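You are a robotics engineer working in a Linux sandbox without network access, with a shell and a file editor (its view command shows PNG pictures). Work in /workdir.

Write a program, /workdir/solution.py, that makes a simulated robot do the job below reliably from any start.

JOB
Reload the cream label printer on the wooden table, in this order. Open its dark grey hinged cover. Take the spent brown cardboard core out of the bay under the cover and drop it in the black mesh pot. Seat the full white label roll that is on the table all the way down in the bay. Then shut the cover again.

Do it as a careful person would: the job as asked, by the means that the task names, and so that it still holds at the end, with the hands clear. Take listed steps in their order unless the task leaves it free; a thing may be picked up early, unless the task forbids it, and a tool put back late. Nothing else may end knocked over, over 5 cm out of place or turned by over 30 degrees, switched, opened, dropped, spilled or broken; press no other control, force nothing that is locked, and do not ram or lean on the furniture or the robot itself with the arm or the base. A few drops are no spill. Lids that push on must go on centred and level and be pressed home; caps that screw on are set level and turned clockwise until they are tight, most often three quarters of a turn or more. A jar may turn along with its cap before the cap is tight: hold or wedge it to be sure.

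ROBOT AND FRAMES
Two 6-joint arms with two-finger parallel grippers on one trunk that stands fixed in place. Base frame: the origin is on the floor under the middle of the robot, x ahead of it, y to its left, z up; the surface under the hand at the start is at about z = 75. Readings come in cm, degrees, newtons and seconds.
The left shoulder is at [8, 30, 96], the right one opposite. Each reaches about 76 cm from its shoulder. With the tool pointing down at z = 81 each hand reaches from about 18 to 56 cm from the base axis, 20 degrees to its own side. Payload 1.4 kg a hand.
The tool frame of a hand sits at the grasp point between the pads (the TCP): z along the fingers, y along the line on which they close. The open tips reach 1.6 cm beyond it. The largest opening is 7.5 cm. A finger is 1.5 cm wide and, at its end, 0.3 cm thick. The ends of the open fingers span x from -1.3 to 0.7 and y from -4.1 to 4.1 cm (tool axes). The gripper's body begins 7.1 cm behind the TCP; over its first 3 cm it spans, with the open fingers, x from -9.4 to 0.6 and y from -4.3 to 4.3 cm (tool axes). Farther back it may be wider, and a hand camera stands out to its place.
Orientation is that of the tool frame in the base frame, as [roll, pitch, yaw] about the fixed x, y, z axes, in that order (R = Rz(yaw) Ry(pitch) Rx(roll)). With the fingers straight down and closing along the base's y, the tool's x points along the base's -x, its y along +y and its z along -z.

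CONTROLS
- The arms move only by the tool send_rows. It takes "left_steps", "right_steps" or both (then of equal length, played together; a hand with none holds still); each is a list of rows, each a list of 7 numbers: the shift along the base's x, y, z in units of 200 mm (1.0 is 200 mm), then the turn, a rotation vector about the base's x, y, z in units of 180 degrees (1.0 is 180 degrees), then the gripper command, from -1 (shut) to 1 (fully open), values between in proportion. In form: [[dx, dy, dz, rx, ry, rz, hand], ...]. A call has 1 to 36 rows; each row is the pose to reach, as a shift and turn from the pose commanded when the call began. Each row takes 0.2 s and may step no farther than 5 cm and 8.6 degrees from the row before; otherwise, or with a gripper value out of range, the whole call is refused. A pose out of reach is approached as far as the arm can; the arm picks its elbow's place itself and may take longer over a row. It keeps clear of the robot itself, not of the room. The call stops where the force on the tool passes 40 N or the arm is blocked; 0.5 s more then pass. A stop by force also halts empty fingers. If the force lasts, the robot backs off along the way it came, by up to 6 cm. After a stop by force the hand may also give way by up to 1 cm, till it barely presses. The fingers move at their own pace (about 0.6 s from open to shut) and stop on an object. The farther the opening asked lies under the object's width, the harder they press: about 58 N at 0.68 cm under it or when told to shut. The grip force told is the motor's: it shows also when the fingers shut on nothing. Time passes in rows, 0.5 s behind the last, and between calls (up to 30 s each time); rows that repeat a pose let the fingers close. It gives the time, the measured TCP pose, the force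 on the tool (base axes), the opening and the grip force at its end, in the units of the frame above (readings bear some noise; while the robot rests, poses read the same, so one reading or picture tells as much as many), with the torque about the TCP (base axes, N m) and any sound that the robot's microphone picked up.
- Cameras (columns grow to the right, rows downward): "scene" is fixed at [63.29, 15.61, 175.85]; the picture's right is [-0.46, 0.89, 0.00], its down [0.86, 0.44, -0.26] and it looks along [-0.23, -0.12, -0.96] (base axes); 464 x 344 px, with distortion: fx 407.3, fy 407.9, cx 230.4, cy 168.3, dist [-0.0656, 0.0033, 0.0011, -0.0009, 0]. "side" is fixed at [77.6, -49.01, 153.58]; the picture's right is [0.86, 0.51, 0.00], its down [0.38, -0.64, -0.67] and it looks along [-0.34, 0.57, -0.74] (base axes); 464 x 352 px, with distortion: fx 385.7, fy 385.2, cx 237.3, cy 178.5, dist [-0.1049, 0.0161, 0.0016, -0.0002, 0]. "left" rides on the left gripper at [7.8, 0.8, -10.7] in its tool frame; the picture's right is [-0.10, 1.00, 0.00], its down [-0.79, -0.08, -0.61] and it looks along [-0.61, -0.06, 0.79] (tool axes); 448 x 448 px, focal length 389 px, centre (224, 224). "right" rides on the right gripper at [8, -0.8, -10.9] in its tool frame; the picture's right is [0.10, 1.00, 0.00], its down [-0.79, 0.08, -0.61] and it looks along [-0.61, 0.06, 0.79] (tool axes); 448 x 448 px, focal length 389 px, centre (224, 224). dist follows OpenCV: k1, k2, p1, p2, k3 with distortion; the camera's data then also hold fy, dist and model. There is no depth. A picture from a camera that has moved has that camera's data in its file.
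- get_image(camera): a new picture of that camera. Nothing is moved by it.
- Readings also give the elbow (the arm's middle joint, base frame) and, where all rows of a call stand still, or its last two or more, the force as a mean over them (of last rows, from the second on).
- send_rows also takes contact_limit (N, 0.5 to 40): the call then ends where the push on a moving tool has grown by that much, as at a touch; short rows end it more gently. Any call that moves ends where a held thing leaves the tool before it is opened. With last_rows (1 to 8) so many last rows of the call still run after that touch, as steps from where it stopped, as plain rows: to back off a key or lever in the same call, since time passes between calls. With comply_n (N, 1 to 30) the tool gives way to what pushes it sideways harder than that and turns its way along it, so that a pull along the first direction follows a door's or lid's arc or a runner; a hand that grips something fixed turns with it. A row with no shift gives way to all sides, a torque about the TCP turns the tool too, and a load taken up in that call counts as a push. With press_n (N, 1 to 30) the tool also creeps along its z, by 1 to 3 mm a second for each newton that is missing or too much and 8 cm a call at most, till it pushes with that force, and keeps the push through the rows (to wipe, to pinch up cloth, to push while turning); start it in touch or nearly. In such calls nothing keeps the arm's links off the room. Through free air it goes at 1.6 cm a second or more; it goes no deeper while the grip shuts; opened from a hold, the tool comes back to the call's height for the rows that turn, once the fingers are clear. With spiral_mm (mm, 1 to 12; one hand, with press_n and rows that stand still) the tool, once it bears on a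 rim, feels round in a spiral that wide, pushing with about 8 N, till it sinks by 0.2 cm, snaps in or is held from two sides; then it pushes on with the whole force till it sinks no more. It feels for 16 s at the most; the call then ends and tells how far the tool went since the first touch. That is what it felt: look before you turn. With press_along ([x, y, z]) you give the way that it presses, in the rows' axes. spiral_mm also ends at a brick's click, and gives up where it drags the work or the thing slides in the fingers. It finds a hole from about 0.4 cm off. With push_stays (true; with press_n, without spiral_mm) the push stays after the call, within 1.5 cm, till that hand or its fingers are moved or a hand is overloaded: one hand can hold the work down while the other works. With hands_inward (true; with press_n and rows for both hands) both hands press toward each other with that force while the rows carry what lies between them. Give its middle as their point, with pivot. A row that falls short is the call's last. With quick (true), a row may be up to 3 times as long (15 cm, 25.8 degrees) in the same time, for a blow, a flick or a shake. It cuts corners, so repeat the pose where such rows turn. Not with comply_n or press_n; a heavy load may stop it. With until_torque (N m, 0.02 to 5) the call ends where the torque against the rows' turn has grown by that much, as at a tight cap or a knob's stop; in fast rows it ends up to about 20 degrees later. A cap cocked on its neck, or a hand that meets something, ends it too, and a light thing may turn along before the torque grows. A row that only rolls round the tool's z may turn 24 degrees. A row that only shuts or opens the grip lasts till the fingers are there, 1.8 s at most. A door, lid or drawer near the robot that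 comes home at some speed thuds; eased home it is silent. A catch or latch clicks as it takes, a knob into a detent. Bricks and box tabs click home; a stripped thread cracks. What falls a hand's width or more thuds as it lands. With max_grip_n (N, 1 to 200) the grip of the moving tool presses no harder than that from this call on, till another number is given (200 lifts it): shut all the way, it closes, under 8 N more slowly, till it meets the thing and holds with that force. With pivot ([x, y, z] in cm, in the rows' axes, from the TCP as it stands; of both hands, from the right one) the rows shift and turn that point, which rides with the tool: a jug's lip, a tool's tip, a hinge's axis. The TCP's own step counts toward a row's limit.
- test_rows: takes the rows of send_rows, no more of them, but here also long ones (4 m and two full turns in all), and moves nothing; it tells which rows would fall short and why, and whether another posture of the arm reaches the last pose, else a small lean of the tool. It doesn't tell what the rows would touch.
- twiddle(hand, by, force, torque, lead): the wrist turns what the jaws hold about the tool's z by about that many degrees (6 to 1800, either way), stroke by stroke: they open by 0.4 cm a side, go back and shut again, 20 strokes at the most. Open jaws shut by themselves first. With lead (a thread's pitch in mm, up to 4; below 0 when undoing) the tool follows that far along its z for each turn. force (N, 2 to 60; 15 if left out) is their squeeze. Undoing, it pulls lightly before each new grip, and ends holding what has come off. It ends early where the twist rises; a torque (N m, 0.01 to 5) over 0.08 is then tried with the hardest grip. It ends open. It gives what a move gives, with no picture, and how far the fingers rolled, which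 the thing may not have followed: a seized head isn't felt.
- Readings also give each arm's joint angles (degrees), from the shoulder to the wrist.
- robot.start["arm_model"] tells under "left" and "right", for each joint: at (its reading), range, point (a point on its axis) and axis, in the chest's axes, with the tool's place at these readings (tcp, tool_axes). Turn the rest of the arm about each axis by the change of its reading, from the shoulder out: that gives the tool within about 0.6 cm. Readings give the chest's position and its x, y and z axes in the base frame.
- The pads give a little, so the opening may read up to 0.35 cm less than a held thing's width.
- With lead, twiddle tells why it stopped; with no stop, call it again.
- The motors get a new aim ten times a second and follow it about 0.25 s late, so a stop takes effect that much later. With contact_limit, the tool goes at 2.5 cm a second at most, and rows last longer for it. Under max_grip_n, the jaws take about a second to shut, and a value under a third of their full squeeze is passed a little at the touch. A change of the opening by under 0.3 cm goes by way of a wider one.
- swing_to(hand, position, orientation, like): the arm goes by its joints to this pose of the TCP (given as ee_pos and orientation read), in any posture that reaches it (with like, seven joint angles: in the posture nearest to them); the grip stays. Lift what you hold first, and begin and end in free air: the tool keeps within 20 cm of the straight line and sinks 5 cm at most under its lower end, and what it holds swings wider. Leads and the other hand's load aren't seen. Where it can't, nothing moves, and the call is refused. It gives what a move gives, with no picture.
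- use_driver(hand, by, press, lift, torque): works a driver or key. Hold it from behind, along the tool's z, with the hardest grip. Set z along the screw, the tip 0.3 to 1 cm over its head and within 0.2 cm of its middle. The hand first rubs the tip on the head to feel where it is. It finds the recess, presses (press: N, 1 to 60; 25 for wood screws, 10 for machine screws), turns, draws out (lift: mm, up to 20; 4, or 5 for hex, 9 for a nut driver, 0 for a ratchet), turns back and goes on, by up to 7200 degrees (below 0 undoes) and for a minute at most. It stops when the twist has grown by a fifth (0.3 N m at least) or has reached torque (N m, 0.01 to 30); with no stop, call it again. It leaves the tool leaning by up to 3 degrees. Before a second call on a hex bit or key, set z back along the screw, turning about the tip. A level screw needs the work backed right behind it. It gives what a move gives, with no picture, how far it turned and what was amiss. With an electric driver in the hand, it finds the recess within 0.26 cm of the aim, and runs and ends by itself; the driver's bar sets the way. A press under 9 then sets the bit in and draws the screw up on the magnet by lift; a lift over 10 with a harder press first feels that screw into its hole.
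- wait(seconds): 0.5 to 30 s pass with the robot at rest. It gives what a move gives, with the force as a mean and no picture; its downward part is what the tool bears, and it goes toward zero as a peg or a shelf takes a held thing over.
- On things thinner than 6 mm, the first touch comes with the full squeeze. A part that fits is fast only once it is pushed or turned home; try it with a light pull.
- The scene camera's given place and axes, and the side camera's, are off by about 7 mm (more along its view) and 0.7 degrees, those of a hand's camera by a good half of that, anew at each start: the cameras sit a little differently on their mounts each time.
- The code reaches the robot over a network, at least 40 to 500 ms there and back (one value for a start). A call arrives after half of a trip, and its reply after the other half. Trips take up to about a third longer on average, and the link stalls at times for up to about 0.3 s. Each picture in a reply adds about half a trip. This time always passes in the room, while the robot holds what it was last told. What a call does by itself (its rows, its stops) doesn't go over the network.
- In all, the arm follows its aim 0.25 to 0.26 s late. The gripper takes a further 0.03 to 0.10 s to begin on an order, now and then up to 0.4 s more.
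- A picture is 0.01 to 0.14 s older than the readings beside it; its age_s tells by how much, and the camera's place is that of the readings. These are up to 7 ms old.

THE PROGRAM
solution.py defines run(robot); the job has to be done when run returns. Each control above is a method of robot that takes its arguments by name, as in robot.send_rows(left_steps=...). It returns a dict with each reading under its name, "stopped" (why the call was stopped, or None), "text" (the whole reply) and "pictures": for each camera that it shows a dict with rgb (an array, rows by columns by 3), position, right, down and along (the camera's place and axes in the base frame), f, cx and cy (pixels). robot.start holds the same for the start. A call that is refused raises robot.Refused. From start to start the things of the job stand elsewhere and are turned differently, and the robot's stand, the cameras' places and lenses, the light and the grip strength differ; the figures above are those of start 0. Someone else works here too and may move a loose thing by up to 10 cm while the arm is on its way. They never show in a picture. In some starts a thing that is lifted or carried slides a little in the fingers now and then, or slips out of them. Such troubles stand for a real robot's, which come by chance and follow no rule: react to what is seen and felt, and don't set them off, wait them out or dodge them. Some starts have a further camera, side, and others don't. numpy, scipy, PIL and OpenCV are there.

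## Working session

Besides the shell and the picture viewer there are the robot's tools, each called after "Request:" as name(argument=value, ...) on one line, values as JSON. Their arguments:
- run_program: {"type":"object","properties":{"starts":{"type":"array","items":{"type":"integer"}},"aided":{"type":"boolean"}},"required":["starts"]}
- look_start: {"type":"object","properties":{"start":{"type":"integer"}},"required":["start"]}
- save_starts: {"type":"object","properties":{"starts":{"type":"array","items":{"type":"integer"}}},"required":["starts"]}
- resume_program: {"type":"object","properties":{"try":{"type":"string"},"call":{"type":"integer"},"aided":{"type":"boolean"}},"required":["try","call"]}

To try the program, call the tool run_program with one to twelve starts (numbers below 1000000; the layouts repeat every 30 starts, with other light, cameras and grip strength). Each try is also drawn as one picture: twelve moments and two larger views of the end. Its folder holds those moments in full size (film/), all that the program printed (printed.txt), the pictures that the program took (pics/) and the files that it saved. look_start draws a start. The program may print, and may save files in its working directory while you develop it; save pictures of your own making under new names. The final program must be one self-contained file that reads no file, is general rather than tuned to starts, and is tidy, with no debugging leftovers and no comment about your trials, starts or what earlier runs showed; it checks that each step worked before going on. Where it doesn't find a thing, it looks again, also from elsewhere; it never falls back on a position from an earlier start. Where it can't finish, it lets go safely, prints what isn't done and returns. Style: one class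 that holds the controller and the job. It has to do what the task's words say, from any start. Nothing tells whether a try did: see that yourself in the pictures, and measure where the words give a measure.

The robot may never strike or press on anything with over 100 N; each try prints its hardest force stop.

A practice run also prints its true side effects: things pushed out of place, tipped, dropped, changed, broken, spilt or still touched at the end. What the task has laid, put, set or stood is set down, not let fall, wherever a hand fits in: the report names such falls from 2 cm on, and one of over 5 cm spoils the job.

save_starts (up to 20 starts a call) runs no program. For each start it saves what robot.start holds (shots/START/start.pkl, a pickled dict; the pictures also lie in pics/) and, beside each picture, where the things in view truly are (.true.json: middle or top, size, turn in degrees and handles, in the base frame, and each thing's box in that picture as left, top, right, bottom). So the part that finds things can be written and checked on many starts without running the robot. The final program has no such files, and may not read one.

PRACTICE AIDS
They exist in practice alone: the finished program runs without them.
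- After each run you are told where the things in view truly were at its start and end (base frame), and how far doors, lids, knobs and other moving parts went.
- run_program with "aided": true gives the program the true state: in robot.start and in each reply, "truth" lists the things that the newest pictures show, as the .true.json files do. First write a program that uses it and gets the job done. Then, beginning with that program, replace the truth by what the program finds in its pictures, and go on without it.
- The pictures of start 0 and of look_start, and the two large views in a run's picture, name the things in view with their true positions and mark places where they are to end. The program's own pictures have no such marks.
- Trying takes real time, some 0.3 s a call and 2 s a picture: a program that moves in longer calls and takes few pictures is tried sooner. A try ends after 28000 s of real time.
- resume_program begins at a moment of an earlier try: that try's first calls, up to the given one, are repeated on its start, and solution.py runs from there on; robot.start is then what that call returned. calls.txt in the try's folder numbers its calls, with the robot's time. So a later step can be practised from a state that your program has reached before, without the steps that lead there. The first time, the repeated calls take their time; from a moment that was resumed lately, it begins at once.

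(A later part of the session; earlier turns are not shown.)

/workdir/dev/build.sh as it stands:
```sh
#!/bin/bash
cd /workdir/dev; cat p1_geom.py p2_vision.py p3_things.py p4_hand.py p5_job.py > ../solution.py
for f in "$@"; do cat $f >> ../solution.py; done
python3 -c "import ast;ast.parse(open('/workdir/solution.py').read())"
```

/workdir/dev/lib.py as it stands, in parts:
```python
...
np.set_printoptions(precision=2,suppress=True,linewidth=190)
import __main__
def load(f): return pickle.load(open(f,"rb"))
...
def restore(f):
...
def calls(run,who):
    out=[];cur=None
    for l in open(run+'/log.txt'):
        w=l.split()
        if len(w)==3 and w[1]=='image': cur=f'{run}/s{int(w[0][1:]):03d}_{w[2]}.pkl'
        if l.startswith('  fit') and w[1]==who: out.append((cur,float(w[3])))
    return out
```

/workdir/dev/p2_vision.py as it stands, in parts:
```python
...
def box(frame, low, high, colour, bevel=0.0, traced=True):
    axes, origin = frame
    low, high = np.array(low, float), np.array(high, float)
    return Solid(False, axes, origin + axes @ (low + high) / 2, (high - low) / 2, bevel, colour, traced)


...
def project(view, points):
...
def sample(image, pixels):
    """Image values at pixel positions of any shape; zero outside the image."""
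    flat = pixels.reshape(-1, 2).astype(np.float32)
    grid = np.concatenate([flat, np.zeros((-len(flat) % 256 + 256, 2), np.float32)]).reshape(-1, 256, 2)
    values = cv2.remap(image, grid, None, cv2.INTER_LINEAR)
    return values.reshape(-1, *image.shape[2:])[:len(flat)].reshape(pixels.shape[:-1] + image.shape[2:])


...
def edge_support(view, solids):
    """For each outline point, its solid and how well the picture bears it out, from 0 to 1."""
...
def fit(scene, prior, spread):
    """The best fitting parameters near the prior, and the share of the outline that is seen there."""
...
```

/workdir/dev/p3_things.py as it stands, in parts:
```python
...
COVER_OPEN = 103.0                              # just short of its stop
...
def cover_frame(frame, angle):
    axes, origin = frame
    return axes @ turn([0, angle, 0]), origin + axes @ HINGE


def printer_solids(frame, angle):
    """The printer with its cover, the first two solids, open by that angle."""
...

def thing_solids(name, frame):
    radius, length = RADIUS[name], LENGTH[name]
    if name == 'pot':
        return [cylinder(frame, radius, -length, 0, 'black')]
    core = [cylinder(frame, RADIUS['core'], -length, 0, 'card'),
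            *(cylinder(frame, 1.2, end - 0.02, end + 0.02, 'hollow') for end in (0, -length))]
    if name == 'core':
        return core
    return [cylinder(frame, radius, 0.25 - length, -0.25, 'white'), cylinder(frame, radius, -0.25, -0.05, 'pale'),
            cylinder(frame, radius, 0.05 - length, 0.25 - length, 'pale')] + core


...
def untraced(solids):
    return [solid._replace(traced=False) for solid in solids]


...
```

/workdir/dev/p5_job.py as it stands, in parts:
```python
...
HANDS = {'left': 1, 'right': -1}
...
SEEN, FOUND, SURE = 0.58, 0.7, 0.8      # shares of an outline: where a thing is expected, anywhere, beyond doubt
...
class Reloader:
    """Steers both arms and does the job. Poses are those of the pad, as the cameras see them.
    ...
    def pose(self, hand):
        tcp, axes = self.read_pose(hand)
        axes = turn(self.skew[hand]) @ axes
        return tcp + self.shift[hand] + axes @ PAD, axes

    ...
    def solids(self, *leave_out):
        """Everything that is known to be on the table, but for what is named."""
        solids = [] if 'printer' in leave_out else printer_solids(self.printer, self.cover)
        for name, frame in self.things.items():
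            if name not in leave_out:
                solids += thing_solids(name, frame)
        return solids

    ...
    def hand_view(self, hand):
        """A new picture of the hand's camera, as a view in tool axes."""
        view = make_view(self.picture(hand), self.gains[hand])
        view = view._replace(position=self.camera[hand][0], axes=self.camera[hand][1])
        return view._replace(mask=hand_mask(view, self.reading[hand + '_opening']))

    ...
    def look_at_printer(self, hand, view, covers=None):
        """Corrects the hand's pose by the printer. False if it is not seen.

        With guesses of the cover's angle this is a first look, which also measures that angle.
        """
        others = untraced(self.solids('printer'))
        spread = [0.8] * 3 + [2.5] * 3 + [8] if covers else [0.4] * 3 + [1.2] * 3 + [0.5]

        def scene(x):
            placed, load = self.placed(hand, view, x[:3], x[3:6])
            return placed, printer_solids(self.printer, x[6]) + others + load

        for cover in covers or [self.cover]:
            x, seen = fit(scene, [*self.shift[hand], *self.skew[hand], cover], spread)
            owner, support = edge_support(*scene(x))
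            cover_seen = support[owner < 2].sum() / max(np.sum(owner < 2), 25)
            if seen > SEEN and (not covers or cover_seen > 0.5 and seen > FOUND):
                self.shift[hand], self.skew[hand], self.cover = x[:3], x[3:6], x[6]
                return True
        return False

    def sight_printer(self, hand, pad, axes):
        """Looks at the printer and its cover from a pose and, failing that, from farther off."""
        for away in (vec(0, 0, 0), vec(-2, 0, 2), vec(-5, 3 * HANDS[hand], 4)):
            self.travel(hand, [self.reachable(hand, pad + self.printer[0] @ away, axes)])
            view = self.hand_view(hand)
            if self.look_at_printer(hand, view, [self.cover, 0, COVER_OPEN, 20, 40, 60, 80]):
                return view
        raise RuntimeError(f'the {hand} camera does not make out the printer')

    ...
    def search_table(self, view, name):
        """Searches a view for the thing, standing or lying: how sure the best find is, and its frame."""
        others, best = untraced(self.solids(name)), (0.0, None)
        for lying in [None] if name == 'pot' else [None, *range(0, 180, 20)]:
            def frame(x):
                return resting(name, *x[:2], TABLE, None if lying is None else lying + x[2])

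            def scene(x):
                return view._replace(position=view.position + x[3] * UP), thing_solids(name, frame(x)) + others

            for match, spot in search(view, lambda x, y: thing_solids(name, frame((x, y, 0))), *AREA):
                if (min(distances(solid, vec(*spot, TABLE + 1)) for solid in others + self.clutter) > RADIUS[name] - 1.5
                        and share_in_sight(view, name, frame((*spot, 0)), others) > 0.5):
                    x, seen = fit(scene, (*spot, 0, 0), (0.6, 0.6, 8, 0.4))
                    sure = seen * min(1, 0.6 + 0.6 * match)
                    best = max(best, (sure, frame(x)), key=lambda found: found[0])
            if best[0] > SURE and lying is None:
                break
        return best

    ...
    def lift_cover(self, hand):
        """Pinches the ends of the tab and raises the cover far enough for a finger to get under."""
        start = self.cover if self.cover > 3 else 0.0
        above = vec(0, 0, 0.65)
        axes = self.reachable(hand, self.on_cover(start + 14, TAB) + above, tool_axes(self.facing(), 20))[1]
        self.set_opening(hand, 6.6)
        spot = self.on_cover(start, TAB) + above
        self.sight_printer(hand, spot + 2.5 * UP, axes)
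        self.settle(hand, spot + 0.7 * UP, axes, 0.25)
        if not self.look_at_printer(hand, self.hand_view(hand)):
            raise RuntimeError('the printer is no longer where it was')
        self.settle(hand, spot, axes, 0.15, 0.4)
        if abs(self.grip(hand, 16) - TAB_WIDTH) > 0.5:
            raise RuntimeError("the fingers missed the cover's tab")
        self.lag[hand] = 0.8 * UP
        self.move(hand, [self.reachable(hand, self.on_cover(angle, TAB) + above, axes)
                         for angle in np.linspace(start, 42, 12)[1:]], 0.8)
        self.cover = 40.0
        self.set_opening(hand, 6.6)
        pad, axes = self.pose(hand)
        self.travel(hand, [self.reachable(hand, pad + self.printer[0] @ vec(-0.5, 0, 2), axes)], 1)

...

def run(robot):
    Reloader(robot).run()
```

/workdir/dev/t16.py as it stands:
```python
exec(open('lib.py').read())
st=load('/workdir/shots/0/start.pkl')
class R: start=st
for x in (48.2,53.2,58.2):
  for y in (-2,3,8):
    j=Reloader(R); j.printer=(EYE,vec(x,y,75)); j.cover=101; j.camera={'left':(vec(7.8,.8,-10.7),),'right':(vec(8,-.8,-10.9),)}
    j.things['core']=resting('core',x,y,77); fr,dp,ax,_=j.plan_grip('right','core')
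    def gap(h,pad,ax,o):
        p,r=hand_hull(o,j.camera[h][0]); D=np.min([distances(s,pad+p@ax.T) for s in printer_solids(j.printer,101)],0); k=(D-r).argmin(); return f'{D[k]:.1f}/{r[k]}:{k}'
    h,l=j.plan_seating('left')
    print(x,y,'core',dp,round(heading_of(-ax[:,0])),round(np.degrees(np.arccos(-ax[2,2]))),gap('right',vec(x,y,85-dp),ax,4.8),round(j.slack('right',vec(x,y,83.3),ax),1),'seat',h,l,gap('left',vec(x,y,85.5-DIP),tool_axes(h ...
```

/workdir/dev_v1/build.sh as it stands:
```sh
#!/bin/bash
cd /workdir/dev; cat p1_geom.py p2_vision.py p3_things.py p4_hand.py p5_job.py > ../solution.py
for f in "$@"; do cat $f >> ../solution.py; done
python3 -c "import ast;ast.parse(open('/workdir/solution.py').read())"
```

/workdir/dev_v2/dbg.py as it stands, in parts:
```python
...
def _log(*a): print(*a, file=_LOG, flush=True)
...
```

```bash
cd /workdir/dev; cat ov.py; python3 ov.py 4 018_start149:6,7,10,15 018_start128:6,9,12,15; sed -n 75,110p ../runs/018_start149/log.txt | cut -c1-200
```

```text
import sys,cv2,glob,numpy as np
cols=int(sys.argv[1]);ims=[]
for a in sys.argv[2:]:
    d,ns=a.split(':')
    for n in ns.split(','):
        f=glob.glob(f'/workdir/runs/{d}/f{int(n):03d}_*.jpg')[0]
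        im=cv2.imread(f);c=np.zeros((448,448,3),np.uint8);im=im[:448,:448];c[:im.shape[0],:im.shape[1]]=im
        cv2.putText(c,d,(3,440),0,.45,(0,255,255),1);ims.append(cv2.resize(c,(380,380),interpolation=cv2.INTER_AREA))
while len(ims)%cols: ims.append(0*ims[0])
cv2.imwrite('/workdir/dev/m.png',np.vstack([np.hstack(ims[i:i+cols]) for i in range(0,len(ims),cols)]))
c55 image left
  fit016 look_at_printer seen 0.77 n 204 cov 0.72 x [ 0.37  0.56 -0.57  2.54  2.41 -1.26 17.15] dx [-0.07 -0.15 -0.15  0.21  0.35 -0.39  0.37]
c56 t110.3 l lift_cover/settle n3 [53.07, -2.61, 93.33] [-175.9, 45.3, -175.9] F [0.4, -1.2, 1.4] o 6.62 0.2 q4 63.3 lag [0. 0. 0.]
c57 t111.6 l lift_cover/settle n2 [53.18, -2.59, 93.2] [-175.6, 45.5, -175.7] F [1.2, -2.2, 2.0] o 6.62 0.0 q4 63.8 lag [ 0.09  0.12 -0.33]
c58 t112.9 l lift_cover/settle n2 [53.18, -2.39, 92.73] [-176.0, 45.3, -175.9] F [0.6, -1.2, 1.8] o 6.62 0.0 q4 64.7 lag [ 0.1   0.24 -0.57]
c59 image left
  fit017 look_at_printer seen 0.96 n 267 cov 0.98 x [ 0.18  0.54 -0.67  2.57  0.45 -1.19 16.64] dx [-0.19 -0.02 -0.1   0.03 -1.96  0.07 -0.52]
c60 t115.4 l lift_cover/settle n3 [53.36, -2.25, 92.13] [-176.0, 44.1, -176.0] F [-5.2, 4.7, -0.4] o 6.62 0.1 q4 63.4 lag [ 0.1   0.24 -0.57]
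c61 t116.7 l lift_cover/settle n2 [53.42, -2.3, 92.31] [-175.9, 44.2, -175.9] F [-6.5, 5.7, -1.3] o 6.62 0.0 q4 63.0 lag [ 0.12  0.12 -0.48]
c62 t119.8 l lift_cover/grip n3 [53.5, -2.48, 92.29] [-175.6, 44.1, -175.8] F [-4.2, 4.4, -0.5] o 4.38 16.6 q4 62.4 lag [ 0.12  0.12 -0.48]
c63 t121.3 l lift_cover/grip n3 [53.5, -2.48, 92.29] [-175.6, 44.1, -175.8] F [-4.6, 3.5, -1.3] o 4.38 16.2 q4 62.4 lag [ 0.12  0.12 -0.48]
c64 t125.0 l open_cover/lift_cover n14 [55.16, -2.5, 95.22] [-177.1, 46.9, -177.0] F [1.5, -2.6, 1.4] o 4.38 16.8 q4 53.2 lag [0.  0.  0.8]
c65 t126.5 l lift_cover/set_opening n2 [56.03, -2.45, 96.07] [-177.0, 49.7, -176.6] F [1.2, -1.5, 0.2] o 6.58 0.1 q4 53.3 lag [0.  0.  0.8]
  GAP True lift_cover start -0.33 min -0.33 end 0.73 solid,pose,point (np.int64(0), np.int64(0), np.int64(12))
c66 t128.0 l lift_cover/travel n3 [55.71, -2.46, 97.26] [-177.2, 50.9, -176.7] F [7.8, -5.2, 2.4] o 6.58 0.0 q4 54.0 lag [0. 0. 0.]
  GAP True sight_printer start 0.40 min 0.31 end 7.24 solid,pose,point (np.int64(0), np.int64(1), np.int64(12))
c67 t130.0 l sight_printer/travel n5 [47.51, -2.31, 98.89] [-177.6, 38.3, -177.0] F [1.5, -0.5, -0.8] o 6.58 0.0 q4 54.8 lag [0. 0. 0.]
c68 image left
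  fit018 look_at_printer seen 0.69 n 332 cov 0.58 x [-0.05  0.78 -0.81  2.35 -0.18 -1.21 31.81] dx [-0.23  0.24 -0.14 -0.22 -0.64 -0.01 -8.19]
  fit019 look_at_printer seen 0.46 n 253 cov 0.47 x [-2.25  0.6  -0.4   2.86  3.7  -1.44  0.83] dx [-2.43  0.06  0.28  0.3   3.24 -0.24  0.83]
  fit020 look_at_printer seen 0.44 n 343 cov 0.11 x [  0.48   0.75  -0.44   2.29   2.62  -1.03 105.02] dx [ 0.3   0.21  0.23 -0.27  2.16  0.16  2.02]
  fit021 look_at_printer seen 0.74 n 332 cov 0.68 x [ 0.36  0.73 -0.49  2.42  2.1  -1.15 32.12] dx [ 0.18  0.2   0.18 -0.15  1.64  0.04 12.12]
c69 t134.0 l push_cover_open/set_opening n2 [47.33, -2.26, 99.11] [-177.6, 38.1, -177.0] F [0.3, -0.1, -1.1] o 0.24 0.0 q4 54.3 lag [0. 0. 0.]
c70 t135.9 l push_cover_open/travel n5 [49.3, -2.79, 92.17] [-174.9, 54.5, -174.8] F [-3.4, 3.0, 1.4] o 0.24 0.1 q4 88.3 lag [0. 0. 0.]
c71 t137.2 l push_cover_open/settle n2 [49.31, -2.79, 92.17] [-174.9, 54.5, -174.8] F [-4.2, 2.8, 0.1] o 0.24 0.0 q4 88.2 lag [0. 0. 0.]
c72 t138.5 l push_cover_open/settle n2 [49.6, -2.54, 91.6] [-175.6, 54.3, -175.0] F [-3.2, 2.2, 0.0] o 0.24 0.0 q4 88.3 lag [ 0.22  0.12 -0.38]
c73 t144.5 l open_cover/push_cover_open n25 [64.98, -2.79, 98.12] [-169.6, 71.9, -169.2] F [2.1, -1.6, 1.6] o 0.24 0.1 q4 55.1 lag [ 0.22  0.12 -0.38]
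c74 t146.0 l push_cover_open/settle n3 [65.39, -2.76, 97.83] [-170.7, 72.6, -170.3] F [-7.0, 4.1, 0.0] o 0.24 0.1 q4 54.7 lag [ 0.22  0.12 -0.38]
c75 t147.3 l push_cover_open/settle n2 [65.53, -2.67, 97.81] [-170.6, 72.7, -170.1] F [-7.6, 4.0, -0.6] o 0.24 0.0 q4 54.3 lag [ 0.37  0.27 -0.38]
  GAP True push_cover_open start -0.58 min -0.58 end 3.64 solid,pose,point (np.int64(0), np.int64(0), np.int64(1))
c76 t148.8 l push_cover_open/travel n3 [61.38, -2.39, 96.88] [-175.8, 62.7, -174.5] F [5.7, -3.9, -0.2] o 0.24 0.1 q4 55.7 lag [0. 0. 0.]
c77 t150.5 l push_cover_open/set_opening n2 [61.24, -2.43, 96.69] [-176.0, 62.2, -175.1] F [3.4, -1.8, -0.6] o 7.47 0.0 q4 55.7 lag [0. 0. 0.]
c78 t152.8 l sight_printer/travel n7 [50.28, 3.39, 95.95] [-178.7, 32.8, 157.3] F [3.5, -3.1, 0.4] o 7.47 0.0 q4 66.5 lag [0. 0. 0.]
c79 image left
  fit022 look_at_printer seen 0.92 n 402 cov 0.98 x [  0.23   0.56  -0.36   2.     1.86  -1.36 105.04] dx [-0.14 -0.17  0.13 -0.42 -0.24 -0.21  2.04]
c80 t158.6 l park/travel n19 [23.52, 46.2, 100.83] [-177.2, 20.3, -134.4] F [-1.3, -3.7, -3.3] o 7.47 0.0 q4 111.9 lag [0. 0. 0.]
```

View /workdir/dev/m.png

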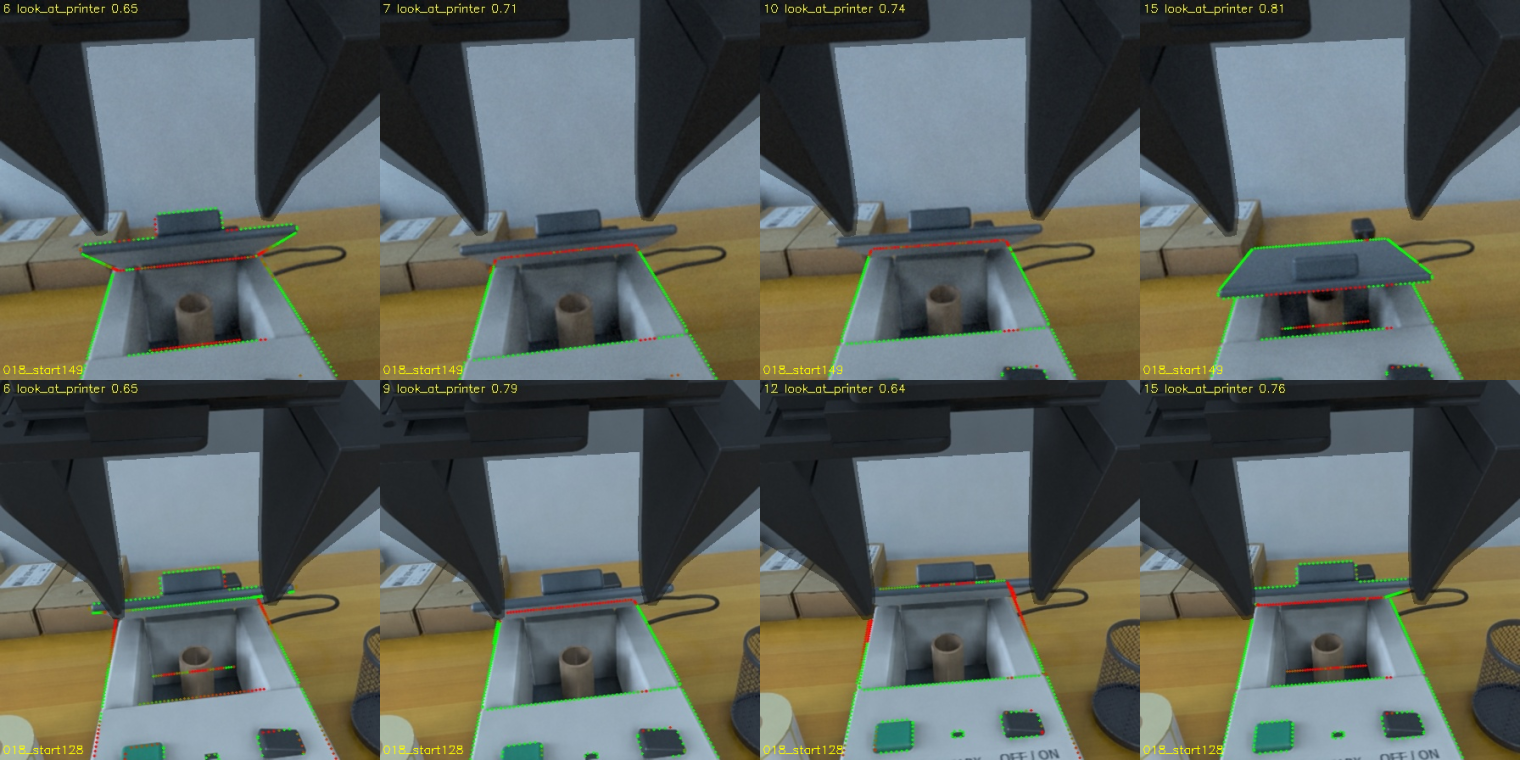

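```bash
cd /workdir/dev; cat > t23.py <<'EOF'
exec(open('lib.py').read())
from multiprocessing import Pool
def evenness(view, frame, angle):
    axes, origin = cover_frame(frame, angle)
    grid = np.stack(np.meshgrid(np.linspace(-11, -1.5, 8), np.linspace(-6.2, 6.2, 9), [0.3]), -1).reshape(-1, 3)
    pixels = project(view, origin + grid @ axes.T)
    shades = np.log(sample(view.rgb, pixels)[sample(view.mask, pixels) > 0.99] + 15)
    if len(shades)<5: return np.zeros(3)
    d=np.abs(shades - np.median(shades, 0)).max(1)
    return np.array([np.mean(d<t) for t in (.12,.18,.25)])
def one(f):
    cv2.setNumThreads(1)
    j,hand,d=restore(f); view=j.hand_view(hand); others = untraced(j.solids('printer'))
    def scene(x):
        placed, load = j.placed(hand, view, x[:3], x[3:6])
        return placed, printer_solids(j.printer, x[6]) + others + load
    out=[]
    for cover in [j.cover,0,20]:
        x, seen = fit(scene, [*j.shift[hand], *j.skew[hand], cover], [0.8] * 3 + [2.5] * 3 + [8])
        owner, support = edge_support(*scene(x))
        out.append((seen,support[owner < 2].sum() / max(np.sum(owner < 2), 25),x[6],*evenness(scene(x)[0],j.printer,x[6])))
    return f,j.cover,np.array(out)
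if __name__=='__main__':
    F=[]
    for run in sorted(glob.glob('../runs/01[48]_*')):
        L=open(run+'/log.txt').read().split('\n')
        for a,b in zip(L,L[1:]):
            if 'sight_printer/travel' in a and ' image ' in b: w=b.split(); F.append(f'{run}/s{int(w[0][1:]):03d}_{w[2]}.pkl')
    R=Pool(2).map(one,F); pickle.dump(R,open('t23.pkl','wb'))
EOF
time python3 t23.py; python3 - <<'EOF'
import pickle,numpy as np
np.set_printoptions(precision=2,suppress=True,linewidth=190)
R=pickle.load(open('/workdir/dev/t23.pkl','rb'))
shut=np.array([o[1] for f,c,o in R if c<1]); print('shut',len(shut)); print(np.percentile(shut,[0,5,20,50,100],axis=0))
op=np.array([o[1] for f,c,o in R if c>90]); print('open, shut guess',len(op)); print(np.percentile(op,[0,50,80,95,100],axis=0))
op=np.array([o[0] for f,c,o in R if c>90]); print('open',len(op)); print(np.percentile(op,[0,5,20,50,100],axis=0))
for f,c,o in R:
    if 1<=c<=90: print(f[8:],round(c),o[0,:3],o[2,:3],o[1])
EOF
```

```text
shut 60
[[ 0.89  0.87 -0.27  0.88  0.94  0.96]
 [ 0.91  0.91 -0.25  0.92  0.96  0.99]
 [ 0.92  0.93 -0.23  0.96  0.99  0.99]
 [ 0.96  0.98 -0.03  0.98  0.99  1.  ]
 [ 0.99  1.    0.35  1.    1.    1.  ]]
open, shut guess 80
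[[ 0.64  0.54 -1.91  0.08  0.14  0.22]
 [ 0.72  0.61  3.8   0.2   0.31  0.47]
 [ 0.75  0.64  4.82  0.22  0.37  0.56]
 [ 0.77  0.68  5.14  0.31  0.46  0.65]
 [ 0.8   0.77  7.42  0.38  0.54  0.69]]
open 80
[[  0.89   0.92  99.4    0.5    0.72   0.85]
 [  0.9    0.96 100.21   0.73   0.86   0.96]
 [  0.91   0.98 102.18   0.87   0.95   1.  ]
 [  0.92   0.99 104.93   0.97   1.     1.  ]
 [  0.99   1.   106.39   1.     1.     1.  ]]
014_start123442/s023_left.pkl 40 [ 0.71  0.58 33.28] [ 0.71  0.58 33.26] [0.73 0.71 2.06 0.25 0.43 0.51]
014_start1978/s023_left.pkl 40 [ 0.89  0.94 35.12] [0.79 0.8  1.75] [0.79 0.81 1.72 0.19 0.26 0.39]
014_start3055/s022_left.pkl 40 [ 0.85  0.65 33.79] [0.89 0.84 3.07] [0.89 0.84 3.05 0.17 0.31 0.36]
014_start48027/s022_left.pkl 40 [ 0.88  0.75 34.03] [0.89 0.86 2.48] [0.89 0.86 2.46 0.19 0.27 0.34]
014_start555023/s023_left.pkl 40 [ 0.8   0.89 34.32] [ 0.8   0.89 34.3 ] [ 0.59  0.6  -0.09  0.19  0.36  0.54]
014_start60024/s023_left.pkl 40 [ 0.76  0.7  39.47] [0.81 0.72 2.81] [0.81 0.72 2.79 0.14 0.34 0.45]
014_start710006/s021_left.pkl 40 [ 0.94  0.97 35.06] [ 0.94  0.97 35.04] [0.84 0.84 2.22 0.12 0.25 0.33]
014_start9010/s022_left.pkl 40 [ 0.78  0.7  31.74] [ 0.78  0.7  31.72] [ 0.54  0.56 -0.88  0.31  0.38  0.46]
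018_start102/s028_left.pkl 40 [ 0.88  0.81 32.09] [ 0.89  0.82 32.07] [0.87 0.86 2.49 0.24 0.32 0.42]
018_start103/s022_left.pkl 40 [ 0.78  0.72 39.95] [0.82 0.73 2.75] [0.82 0.73 2.73 0.17 0.34 0.49]
018_start107/s023_left.pkl 40 [ 0.85  0.68 34.06] [ 0.85  0.67 34.05] [0.87 0.84 2.74 0.2  0.3  0.35]
018_start128/s025_left.pkl 40 [ 0.65  0.92 35.94] [0.79 0.72 2.54] [0.67 0.63 1.18 0.25 0.33 0.43]
018_start128/s032_left.pkl 3 [0.64 0.61 1.  ] [ 0.76  0.57 35.04] [0.65 0.61 1.   0.24 0.33 0.47]
018_start130/s023_left.pkl 40 [ 0.91  0.9  30.08] [ 0.91  0.91 30.07] [0.75 0.73 0.94 0.26 0.38 0.51]
018_start131/s026_left.pkl 40 [ 0.7   0.67 34.7 ] [0.76 0.71 2.35] [ 0.42  0.41 -0.23  0.38  0.44  0.54]
018_start135/s022_left.pkl 40 [ 0.78  0.79 41.61] [0.8  0.73 2.86] [0.8  0.73 2.83 0.31 0.41 0.49]
018_start136/s023_left.pkl 40 [ 0.81  0.68 35.74] [ 0.81  0.67 35.72] [0.82 0.8  1.93 0.16 0.24 0.37]
018_start142/s024_left.pkl 40 [ 0.76  0.7  31.65] [ 0.76  0.7  31.63] [ 0.52  0.43 -6.46  0.33  0.44  0.6 ]
018_start149/s022_left.pkl 40 [ 0.65  0.56 32.48] [0.73 0.71 1.5 ] [0.71 0.7  1.25 0.31 0.42 0.5 ]
018_start149/s029_left.pkl 1 [0.74 0.71 1.83] [ 0.78  0.68 32.71] [0.53 0.56 0.37 0.28 0.35 0.46]
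018_start149/s032_left.pkl 2 [0.73 0.71 1.92] [ 0.83  0.62 26.5 ] [0.72 0.71 1.92 0.37 0.41 0.47]
018_start149/s052_left.pkl 2 [ 0.81  0.85 16.78] [ 0.81  0.85 16.8 ] [0.75 0.72 1.97 0.17 0.35 0.58]
018_start149/s055_left.pkl 17 [ 0.77  0.72 17.15] [ 0.77  0.72 17.17] [ 0.76  0.72 17.1   0.5   0.57  0.58]
018_start149/s068_left.pkl 40 [ 0.69  0.58 31.81] [ 0.74  0.68 32.12] [0.46 0.47 0.83 0.46 0.6  0.72]
018_start151/s022_left.pkl 40 [ 0.77  0.68 36.97] [0.81 0.73 2.61] [0.65 0.7  1.03 0.18 0.29 0.42]
018_start4520/s023_left.pkl 40 [ 0.88  0.76 33.49] [0.89 0.87 2.64] [0.89 0.87 2.61 0.12 0.25 0.36]
real	1m41.559s
user	3m14.994s
sys	0m4.750s
```

```bash
cd /workdir/dev; python3 - <<'EOF'
s=open('p3_things.py').read()
s=s.replace('''def thing_solids(name, frame):
''','''def hides_bay(view, frame):
    """True if the view shows one even face where the shut cover lies. Its edges alone are those of the open bay too."""
    axes, origin = cover_frame(frame, 0)
    grid = np.stack(np.meshgrid(np.linspace(-11, -1.5, 8), np.linspace(-6.2, 6.2, 9), [0.3]), -1).reshape(-1, 3)
    pixels = project(view, origin + grid @ axes.T)
    shades = np.log(sample(view.rgb, pixels)[sample(view.mask, pixels) > 0.99] + 15)
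    return len(shades) > 10 and np.mean(np.abs(shades - np.median(shades, 0)).max(1) < 0.18) > 0.75


def thing_solids(name, frame):
''')
open('p3_things.py','w').write(s)
s=open('p5_job.py').read()
old=s[s.index("        for cover in covers or [self.cover]:"):s.index("    def sight_printer(")]
new='''        best = FOUND if covers else SEEN, None
        for cover in covers or [self.cover]:
            x, seen = fit(scene, [*self.shift[hand], *self.skew[hand], cover], spread)
            placed, solids = scene(x)
            owner, support = edge_support(placed, solids)
            cover_seen = support[owner < 2].sum() / max(np.sum(owner < 2), 25) > 0.5
            if seen > best[0] and (not covers or cover_seen and (x[6] > 10 or hides_bay(placed, self.printer))):
                best = seen, x
            if best[0] > SURE:
                break
        if best[1] is None:
            return False
        self.shift[hand], self.skew[hand], self.cover = best[1][:3], best[1][3:6], best[1][6]
        return True

'''
s=s.replace(old,new)
s=s.replace("[self.cover, 0, COVER_OPEN, 20, 40, 60, 80]","[self.cover, 0, COVER_OPEN, 15, 30, 45, 60, 80]")
s=s.replace("        self.cover = 40.0\n","        self.cover = 36.0\n")
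open('p5_job.py','w').write(s)
s=open('dbg.py').read()
s=s.replace("def run(robot):\n","""_settle = Reloader.settle
def _settle2(self, hand, pad, axes, within, *a, **k):
    r = _settle(self, hand, pad, axes, within, *a, **k)
    _log(f'  LEFT {sys._getframe(1).f_code.co_name} {within} {r:.2f}')
    return r
Reloader.settle = _settle2
def run(robot):
""")
open('dbg.py','w').write(s)
EOF
grep -h "able seen 0.[0-6]" -B2 -A3 ../runs/018_start103/log.txt | cut -c1-170 | head -20; grep -h "prin.* seen 0.61" -B2 -A3 ../runs/018_start142/log.txt | cut -c1-170
```

```text
c70 image scene
  fit028 search_table seen 0.90 n 52 cov 0.87 x [40.88 29.06  0.    0.02] dx [-0.32 -0.14  0.    0.02]
  fit029 search_table seen 0.35 n 50 cov 0.41 x [71.11 51.43  0.    0.05] dx [-0.09 -0.17  0.    0.05]
c71 t128.7 l take/set_opening n2 [22.38, 46.86, 100.5] [-178.2, 18.3, -134.7] F [-0.5, 2.0, -0.1] o 7.51 0.1 q4 111.5 lag [0. 0. 0.]
c72 t132.1 l take/travel n13 [34.74, 29.18, 89.05] [-176.2, 40.2, -177.3] F [0.5, 1.3, 3.0] o 7.51 0.1 q4 147.4 lag [0. 0. 0.]
c73 image left
c50 t77.5 r take/settle n5 [58.1, -1.73, 84.25] [-176.0, 35.8, -154.8] F [-6.4, -3.5, 0.4] o 4.81 0.0 q4 56.5 lag [ 0.26 -0.04 -0.35]
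c51 image right
  fit018 look_at_printer seen 0.61 n 124 cov 1.00 x [  0.41  -0.25  -0.31   2.91   2.59  -5.21 104.89] dx [ 0.16  0.05 -0.03  0.2   0.12 -0.37 -0.  ]
  fit019 look seen 0.94 n 42 cov 0.94 x [ 0.1   0.01 -0.07  0.02  0.16  0.  ] dx [ 0.1   0.01 -0.07  0.02  0.16  0.  ]
c52 t80.1 r take/grip n3 [58.21, -1.75, 84.39] [-176.0, 35.8, -154.8] F [-4.1, -1.8, 0.9] o 2.74 23.7 q4 56.1 lag [ 0.26 -0.04 -0.35]
c53 t81.3 r take/grip n3 [58.2, -1.75, 84.39] [-175.9, 35.8, -154.7] F [-6.0, -4.2, 0.5] o 2.7 26.4 q4 56.0 lag [ 0.26 -0.04 -0.35]
```

```bash
cd /workdir/dev; python3 ov.py 4 018_start142:17,18,19,20 018_start131:9,10 018_start136:9,10
```

```text
(no output)
```

View /workdir/dev/m.png

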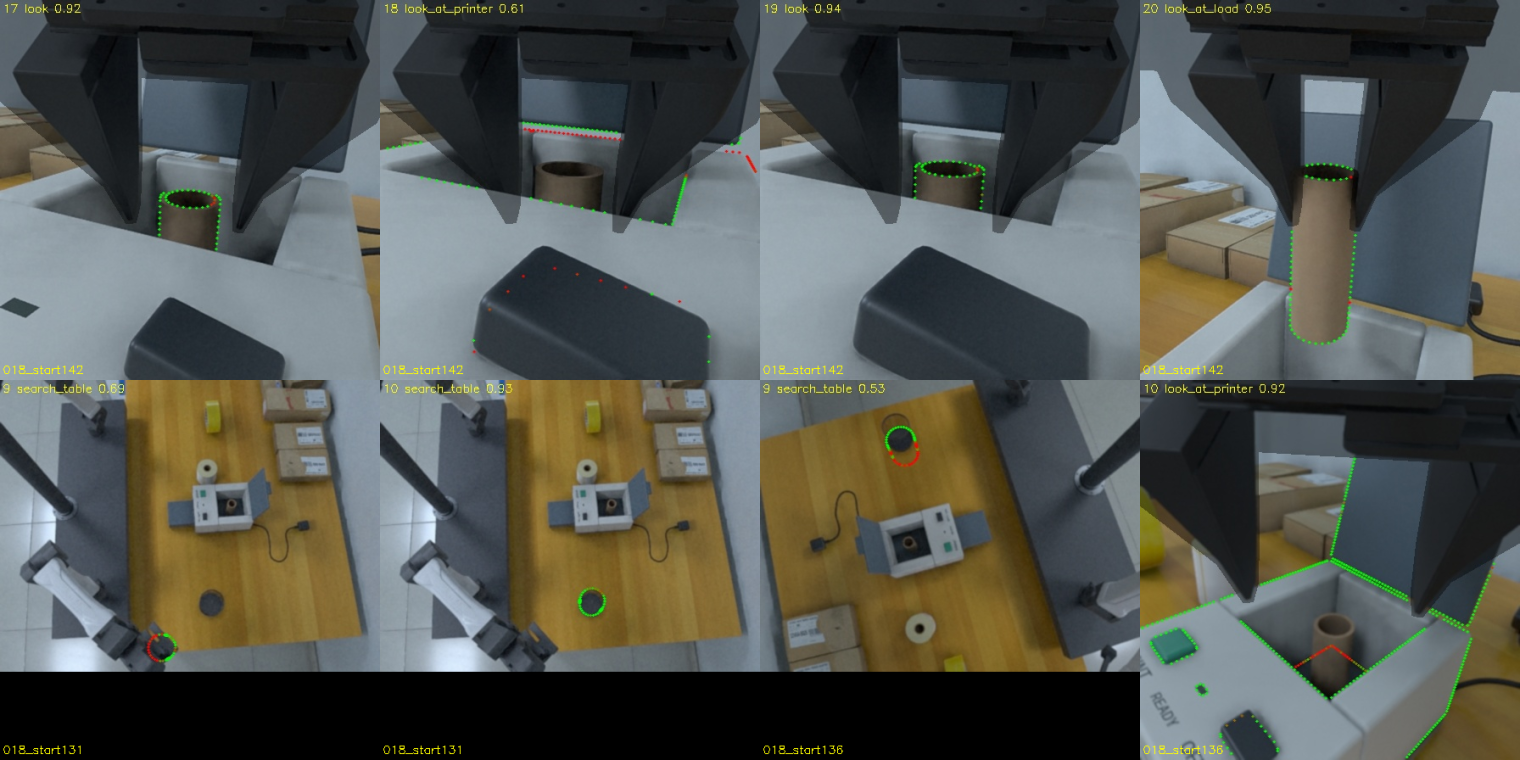

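```bash
cd /workdir/dev; python3 - <<'EOF'
s=open('p5_job.py').read()
s=s.replace('''        others, best = untraced(self.solids(name)), (0.0, None)
''','''        grippers = [box(self.pose(hand)[::-1], (-9, -5, -18), (3, 5, -3), 'black') for hand in HANDS]
        others, best = untraced(self.solids(name) + grippers), (0.0, None)
''')
open('p5_job.py','w').write(s)
s=open('t16.py').read()
s=s.replace("return f'{D[k]:.1f}/{r[k]}:{k}'","return f'{D[k]:.1f}/{r[k]}:{k} cam {D[-2]:.1f}'")
open('t16.py','w').write(s)
EOF
python3 t16.py; cat /workdir/start0/pics/000_right.json | head -40; python3 - <<'EOF'
import cv2
a=cv2.imread('/workdir/runs/018_start142/film.png'); print(a.shape)
EOF
ls /workdir/runs/018_start142/film
```

```text
48.2 -2 core 1.7 19 28 0.9/1.0:19 cam 3.9 6.0 seat -48.0 40 0.4/0.8:6 cam 3.8 6.7
48.2 3 core 1.7 18 28 0.9/1.0:19 cam 3.9 3.0 seat -48.0 40 0.4/0.8:6 cam 3.8 9.1
48.2 8 core 1.7 32 32 0.7/1.0:19 cam 3.3 1.9 seat -48.0 40 0.4/0.8:6 cam 3.8 11.0
53.2 -2 core 1.7 16 28 0.9/1.0:19 cam 3.9 1.9 seat -48.0 40 0.4/0.8:6 cam 3.8 2.8
53.2 3 core 1.7 35 32 0.7/1.0:19 cam 3.4 1.3 seat -48.0 40 0.4/0.8:6 cam 3.8 5.0
53.2 8 core 1.3 44 38 0.8/1.0:19 cam 3.4 0.9 seat -48.0 40 0.4/0.8:6 cam 3.8 6.7
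58.2 -2 core 1.3 43 36 0.7/0.8:18 cam 3.6 1.0 seat -48.0 44 0.2/0.8:6 cam 3.4 0.4
58.2 3 core 1.3 47 40 0.7/1.0:19 cam 3.6 0.2 seat -46.0 40 0.4/0.8:6 cam 3.5 0.9
58.2 8 core 1.3 46 48 0.2/1.0:19 cam 3.2 0.8 seat -48.0 40 0.4/0.8:6 cam 3.8 2.3
{"position": [31.68, -30.84, 99.54], "right": [-0.1049, 0.9945, -0.005], "down": [0.7838, 0.0857, 0.6151], "along": [0.6121, 0.0606, -0.7884], "f": 389.1, "cx": 224.0, "cy": 224.0, "age_s": 0.084}(1000, 1280, 3)
00_0s.png
01_14s.png
02_26s.png
03_46s.png
04_59s.png
05_77s.png
06_92s.png
07_109s.png
08_123s.png
09_147s.png
10_166s.png
11_199s.png
```

```bash
cd /workdir/dev; ./build.sh dbg.py; cp -r /workdir/dev/p*.py /workdir/dev_v2/ 2>/dev/null; python3 -c "print([30*k+l for k,l in zip((211,377,905,1203,5511,7007,9113,12001,15555,20202,26001,31111),(0,2,3,4,5,6,7,9,14,18,19,21))])"
```

```text
[6330, 11312, 27153, 36094, 165335, 210216, 273397, 360039, 466664, 606078, 780049, 933351]
```

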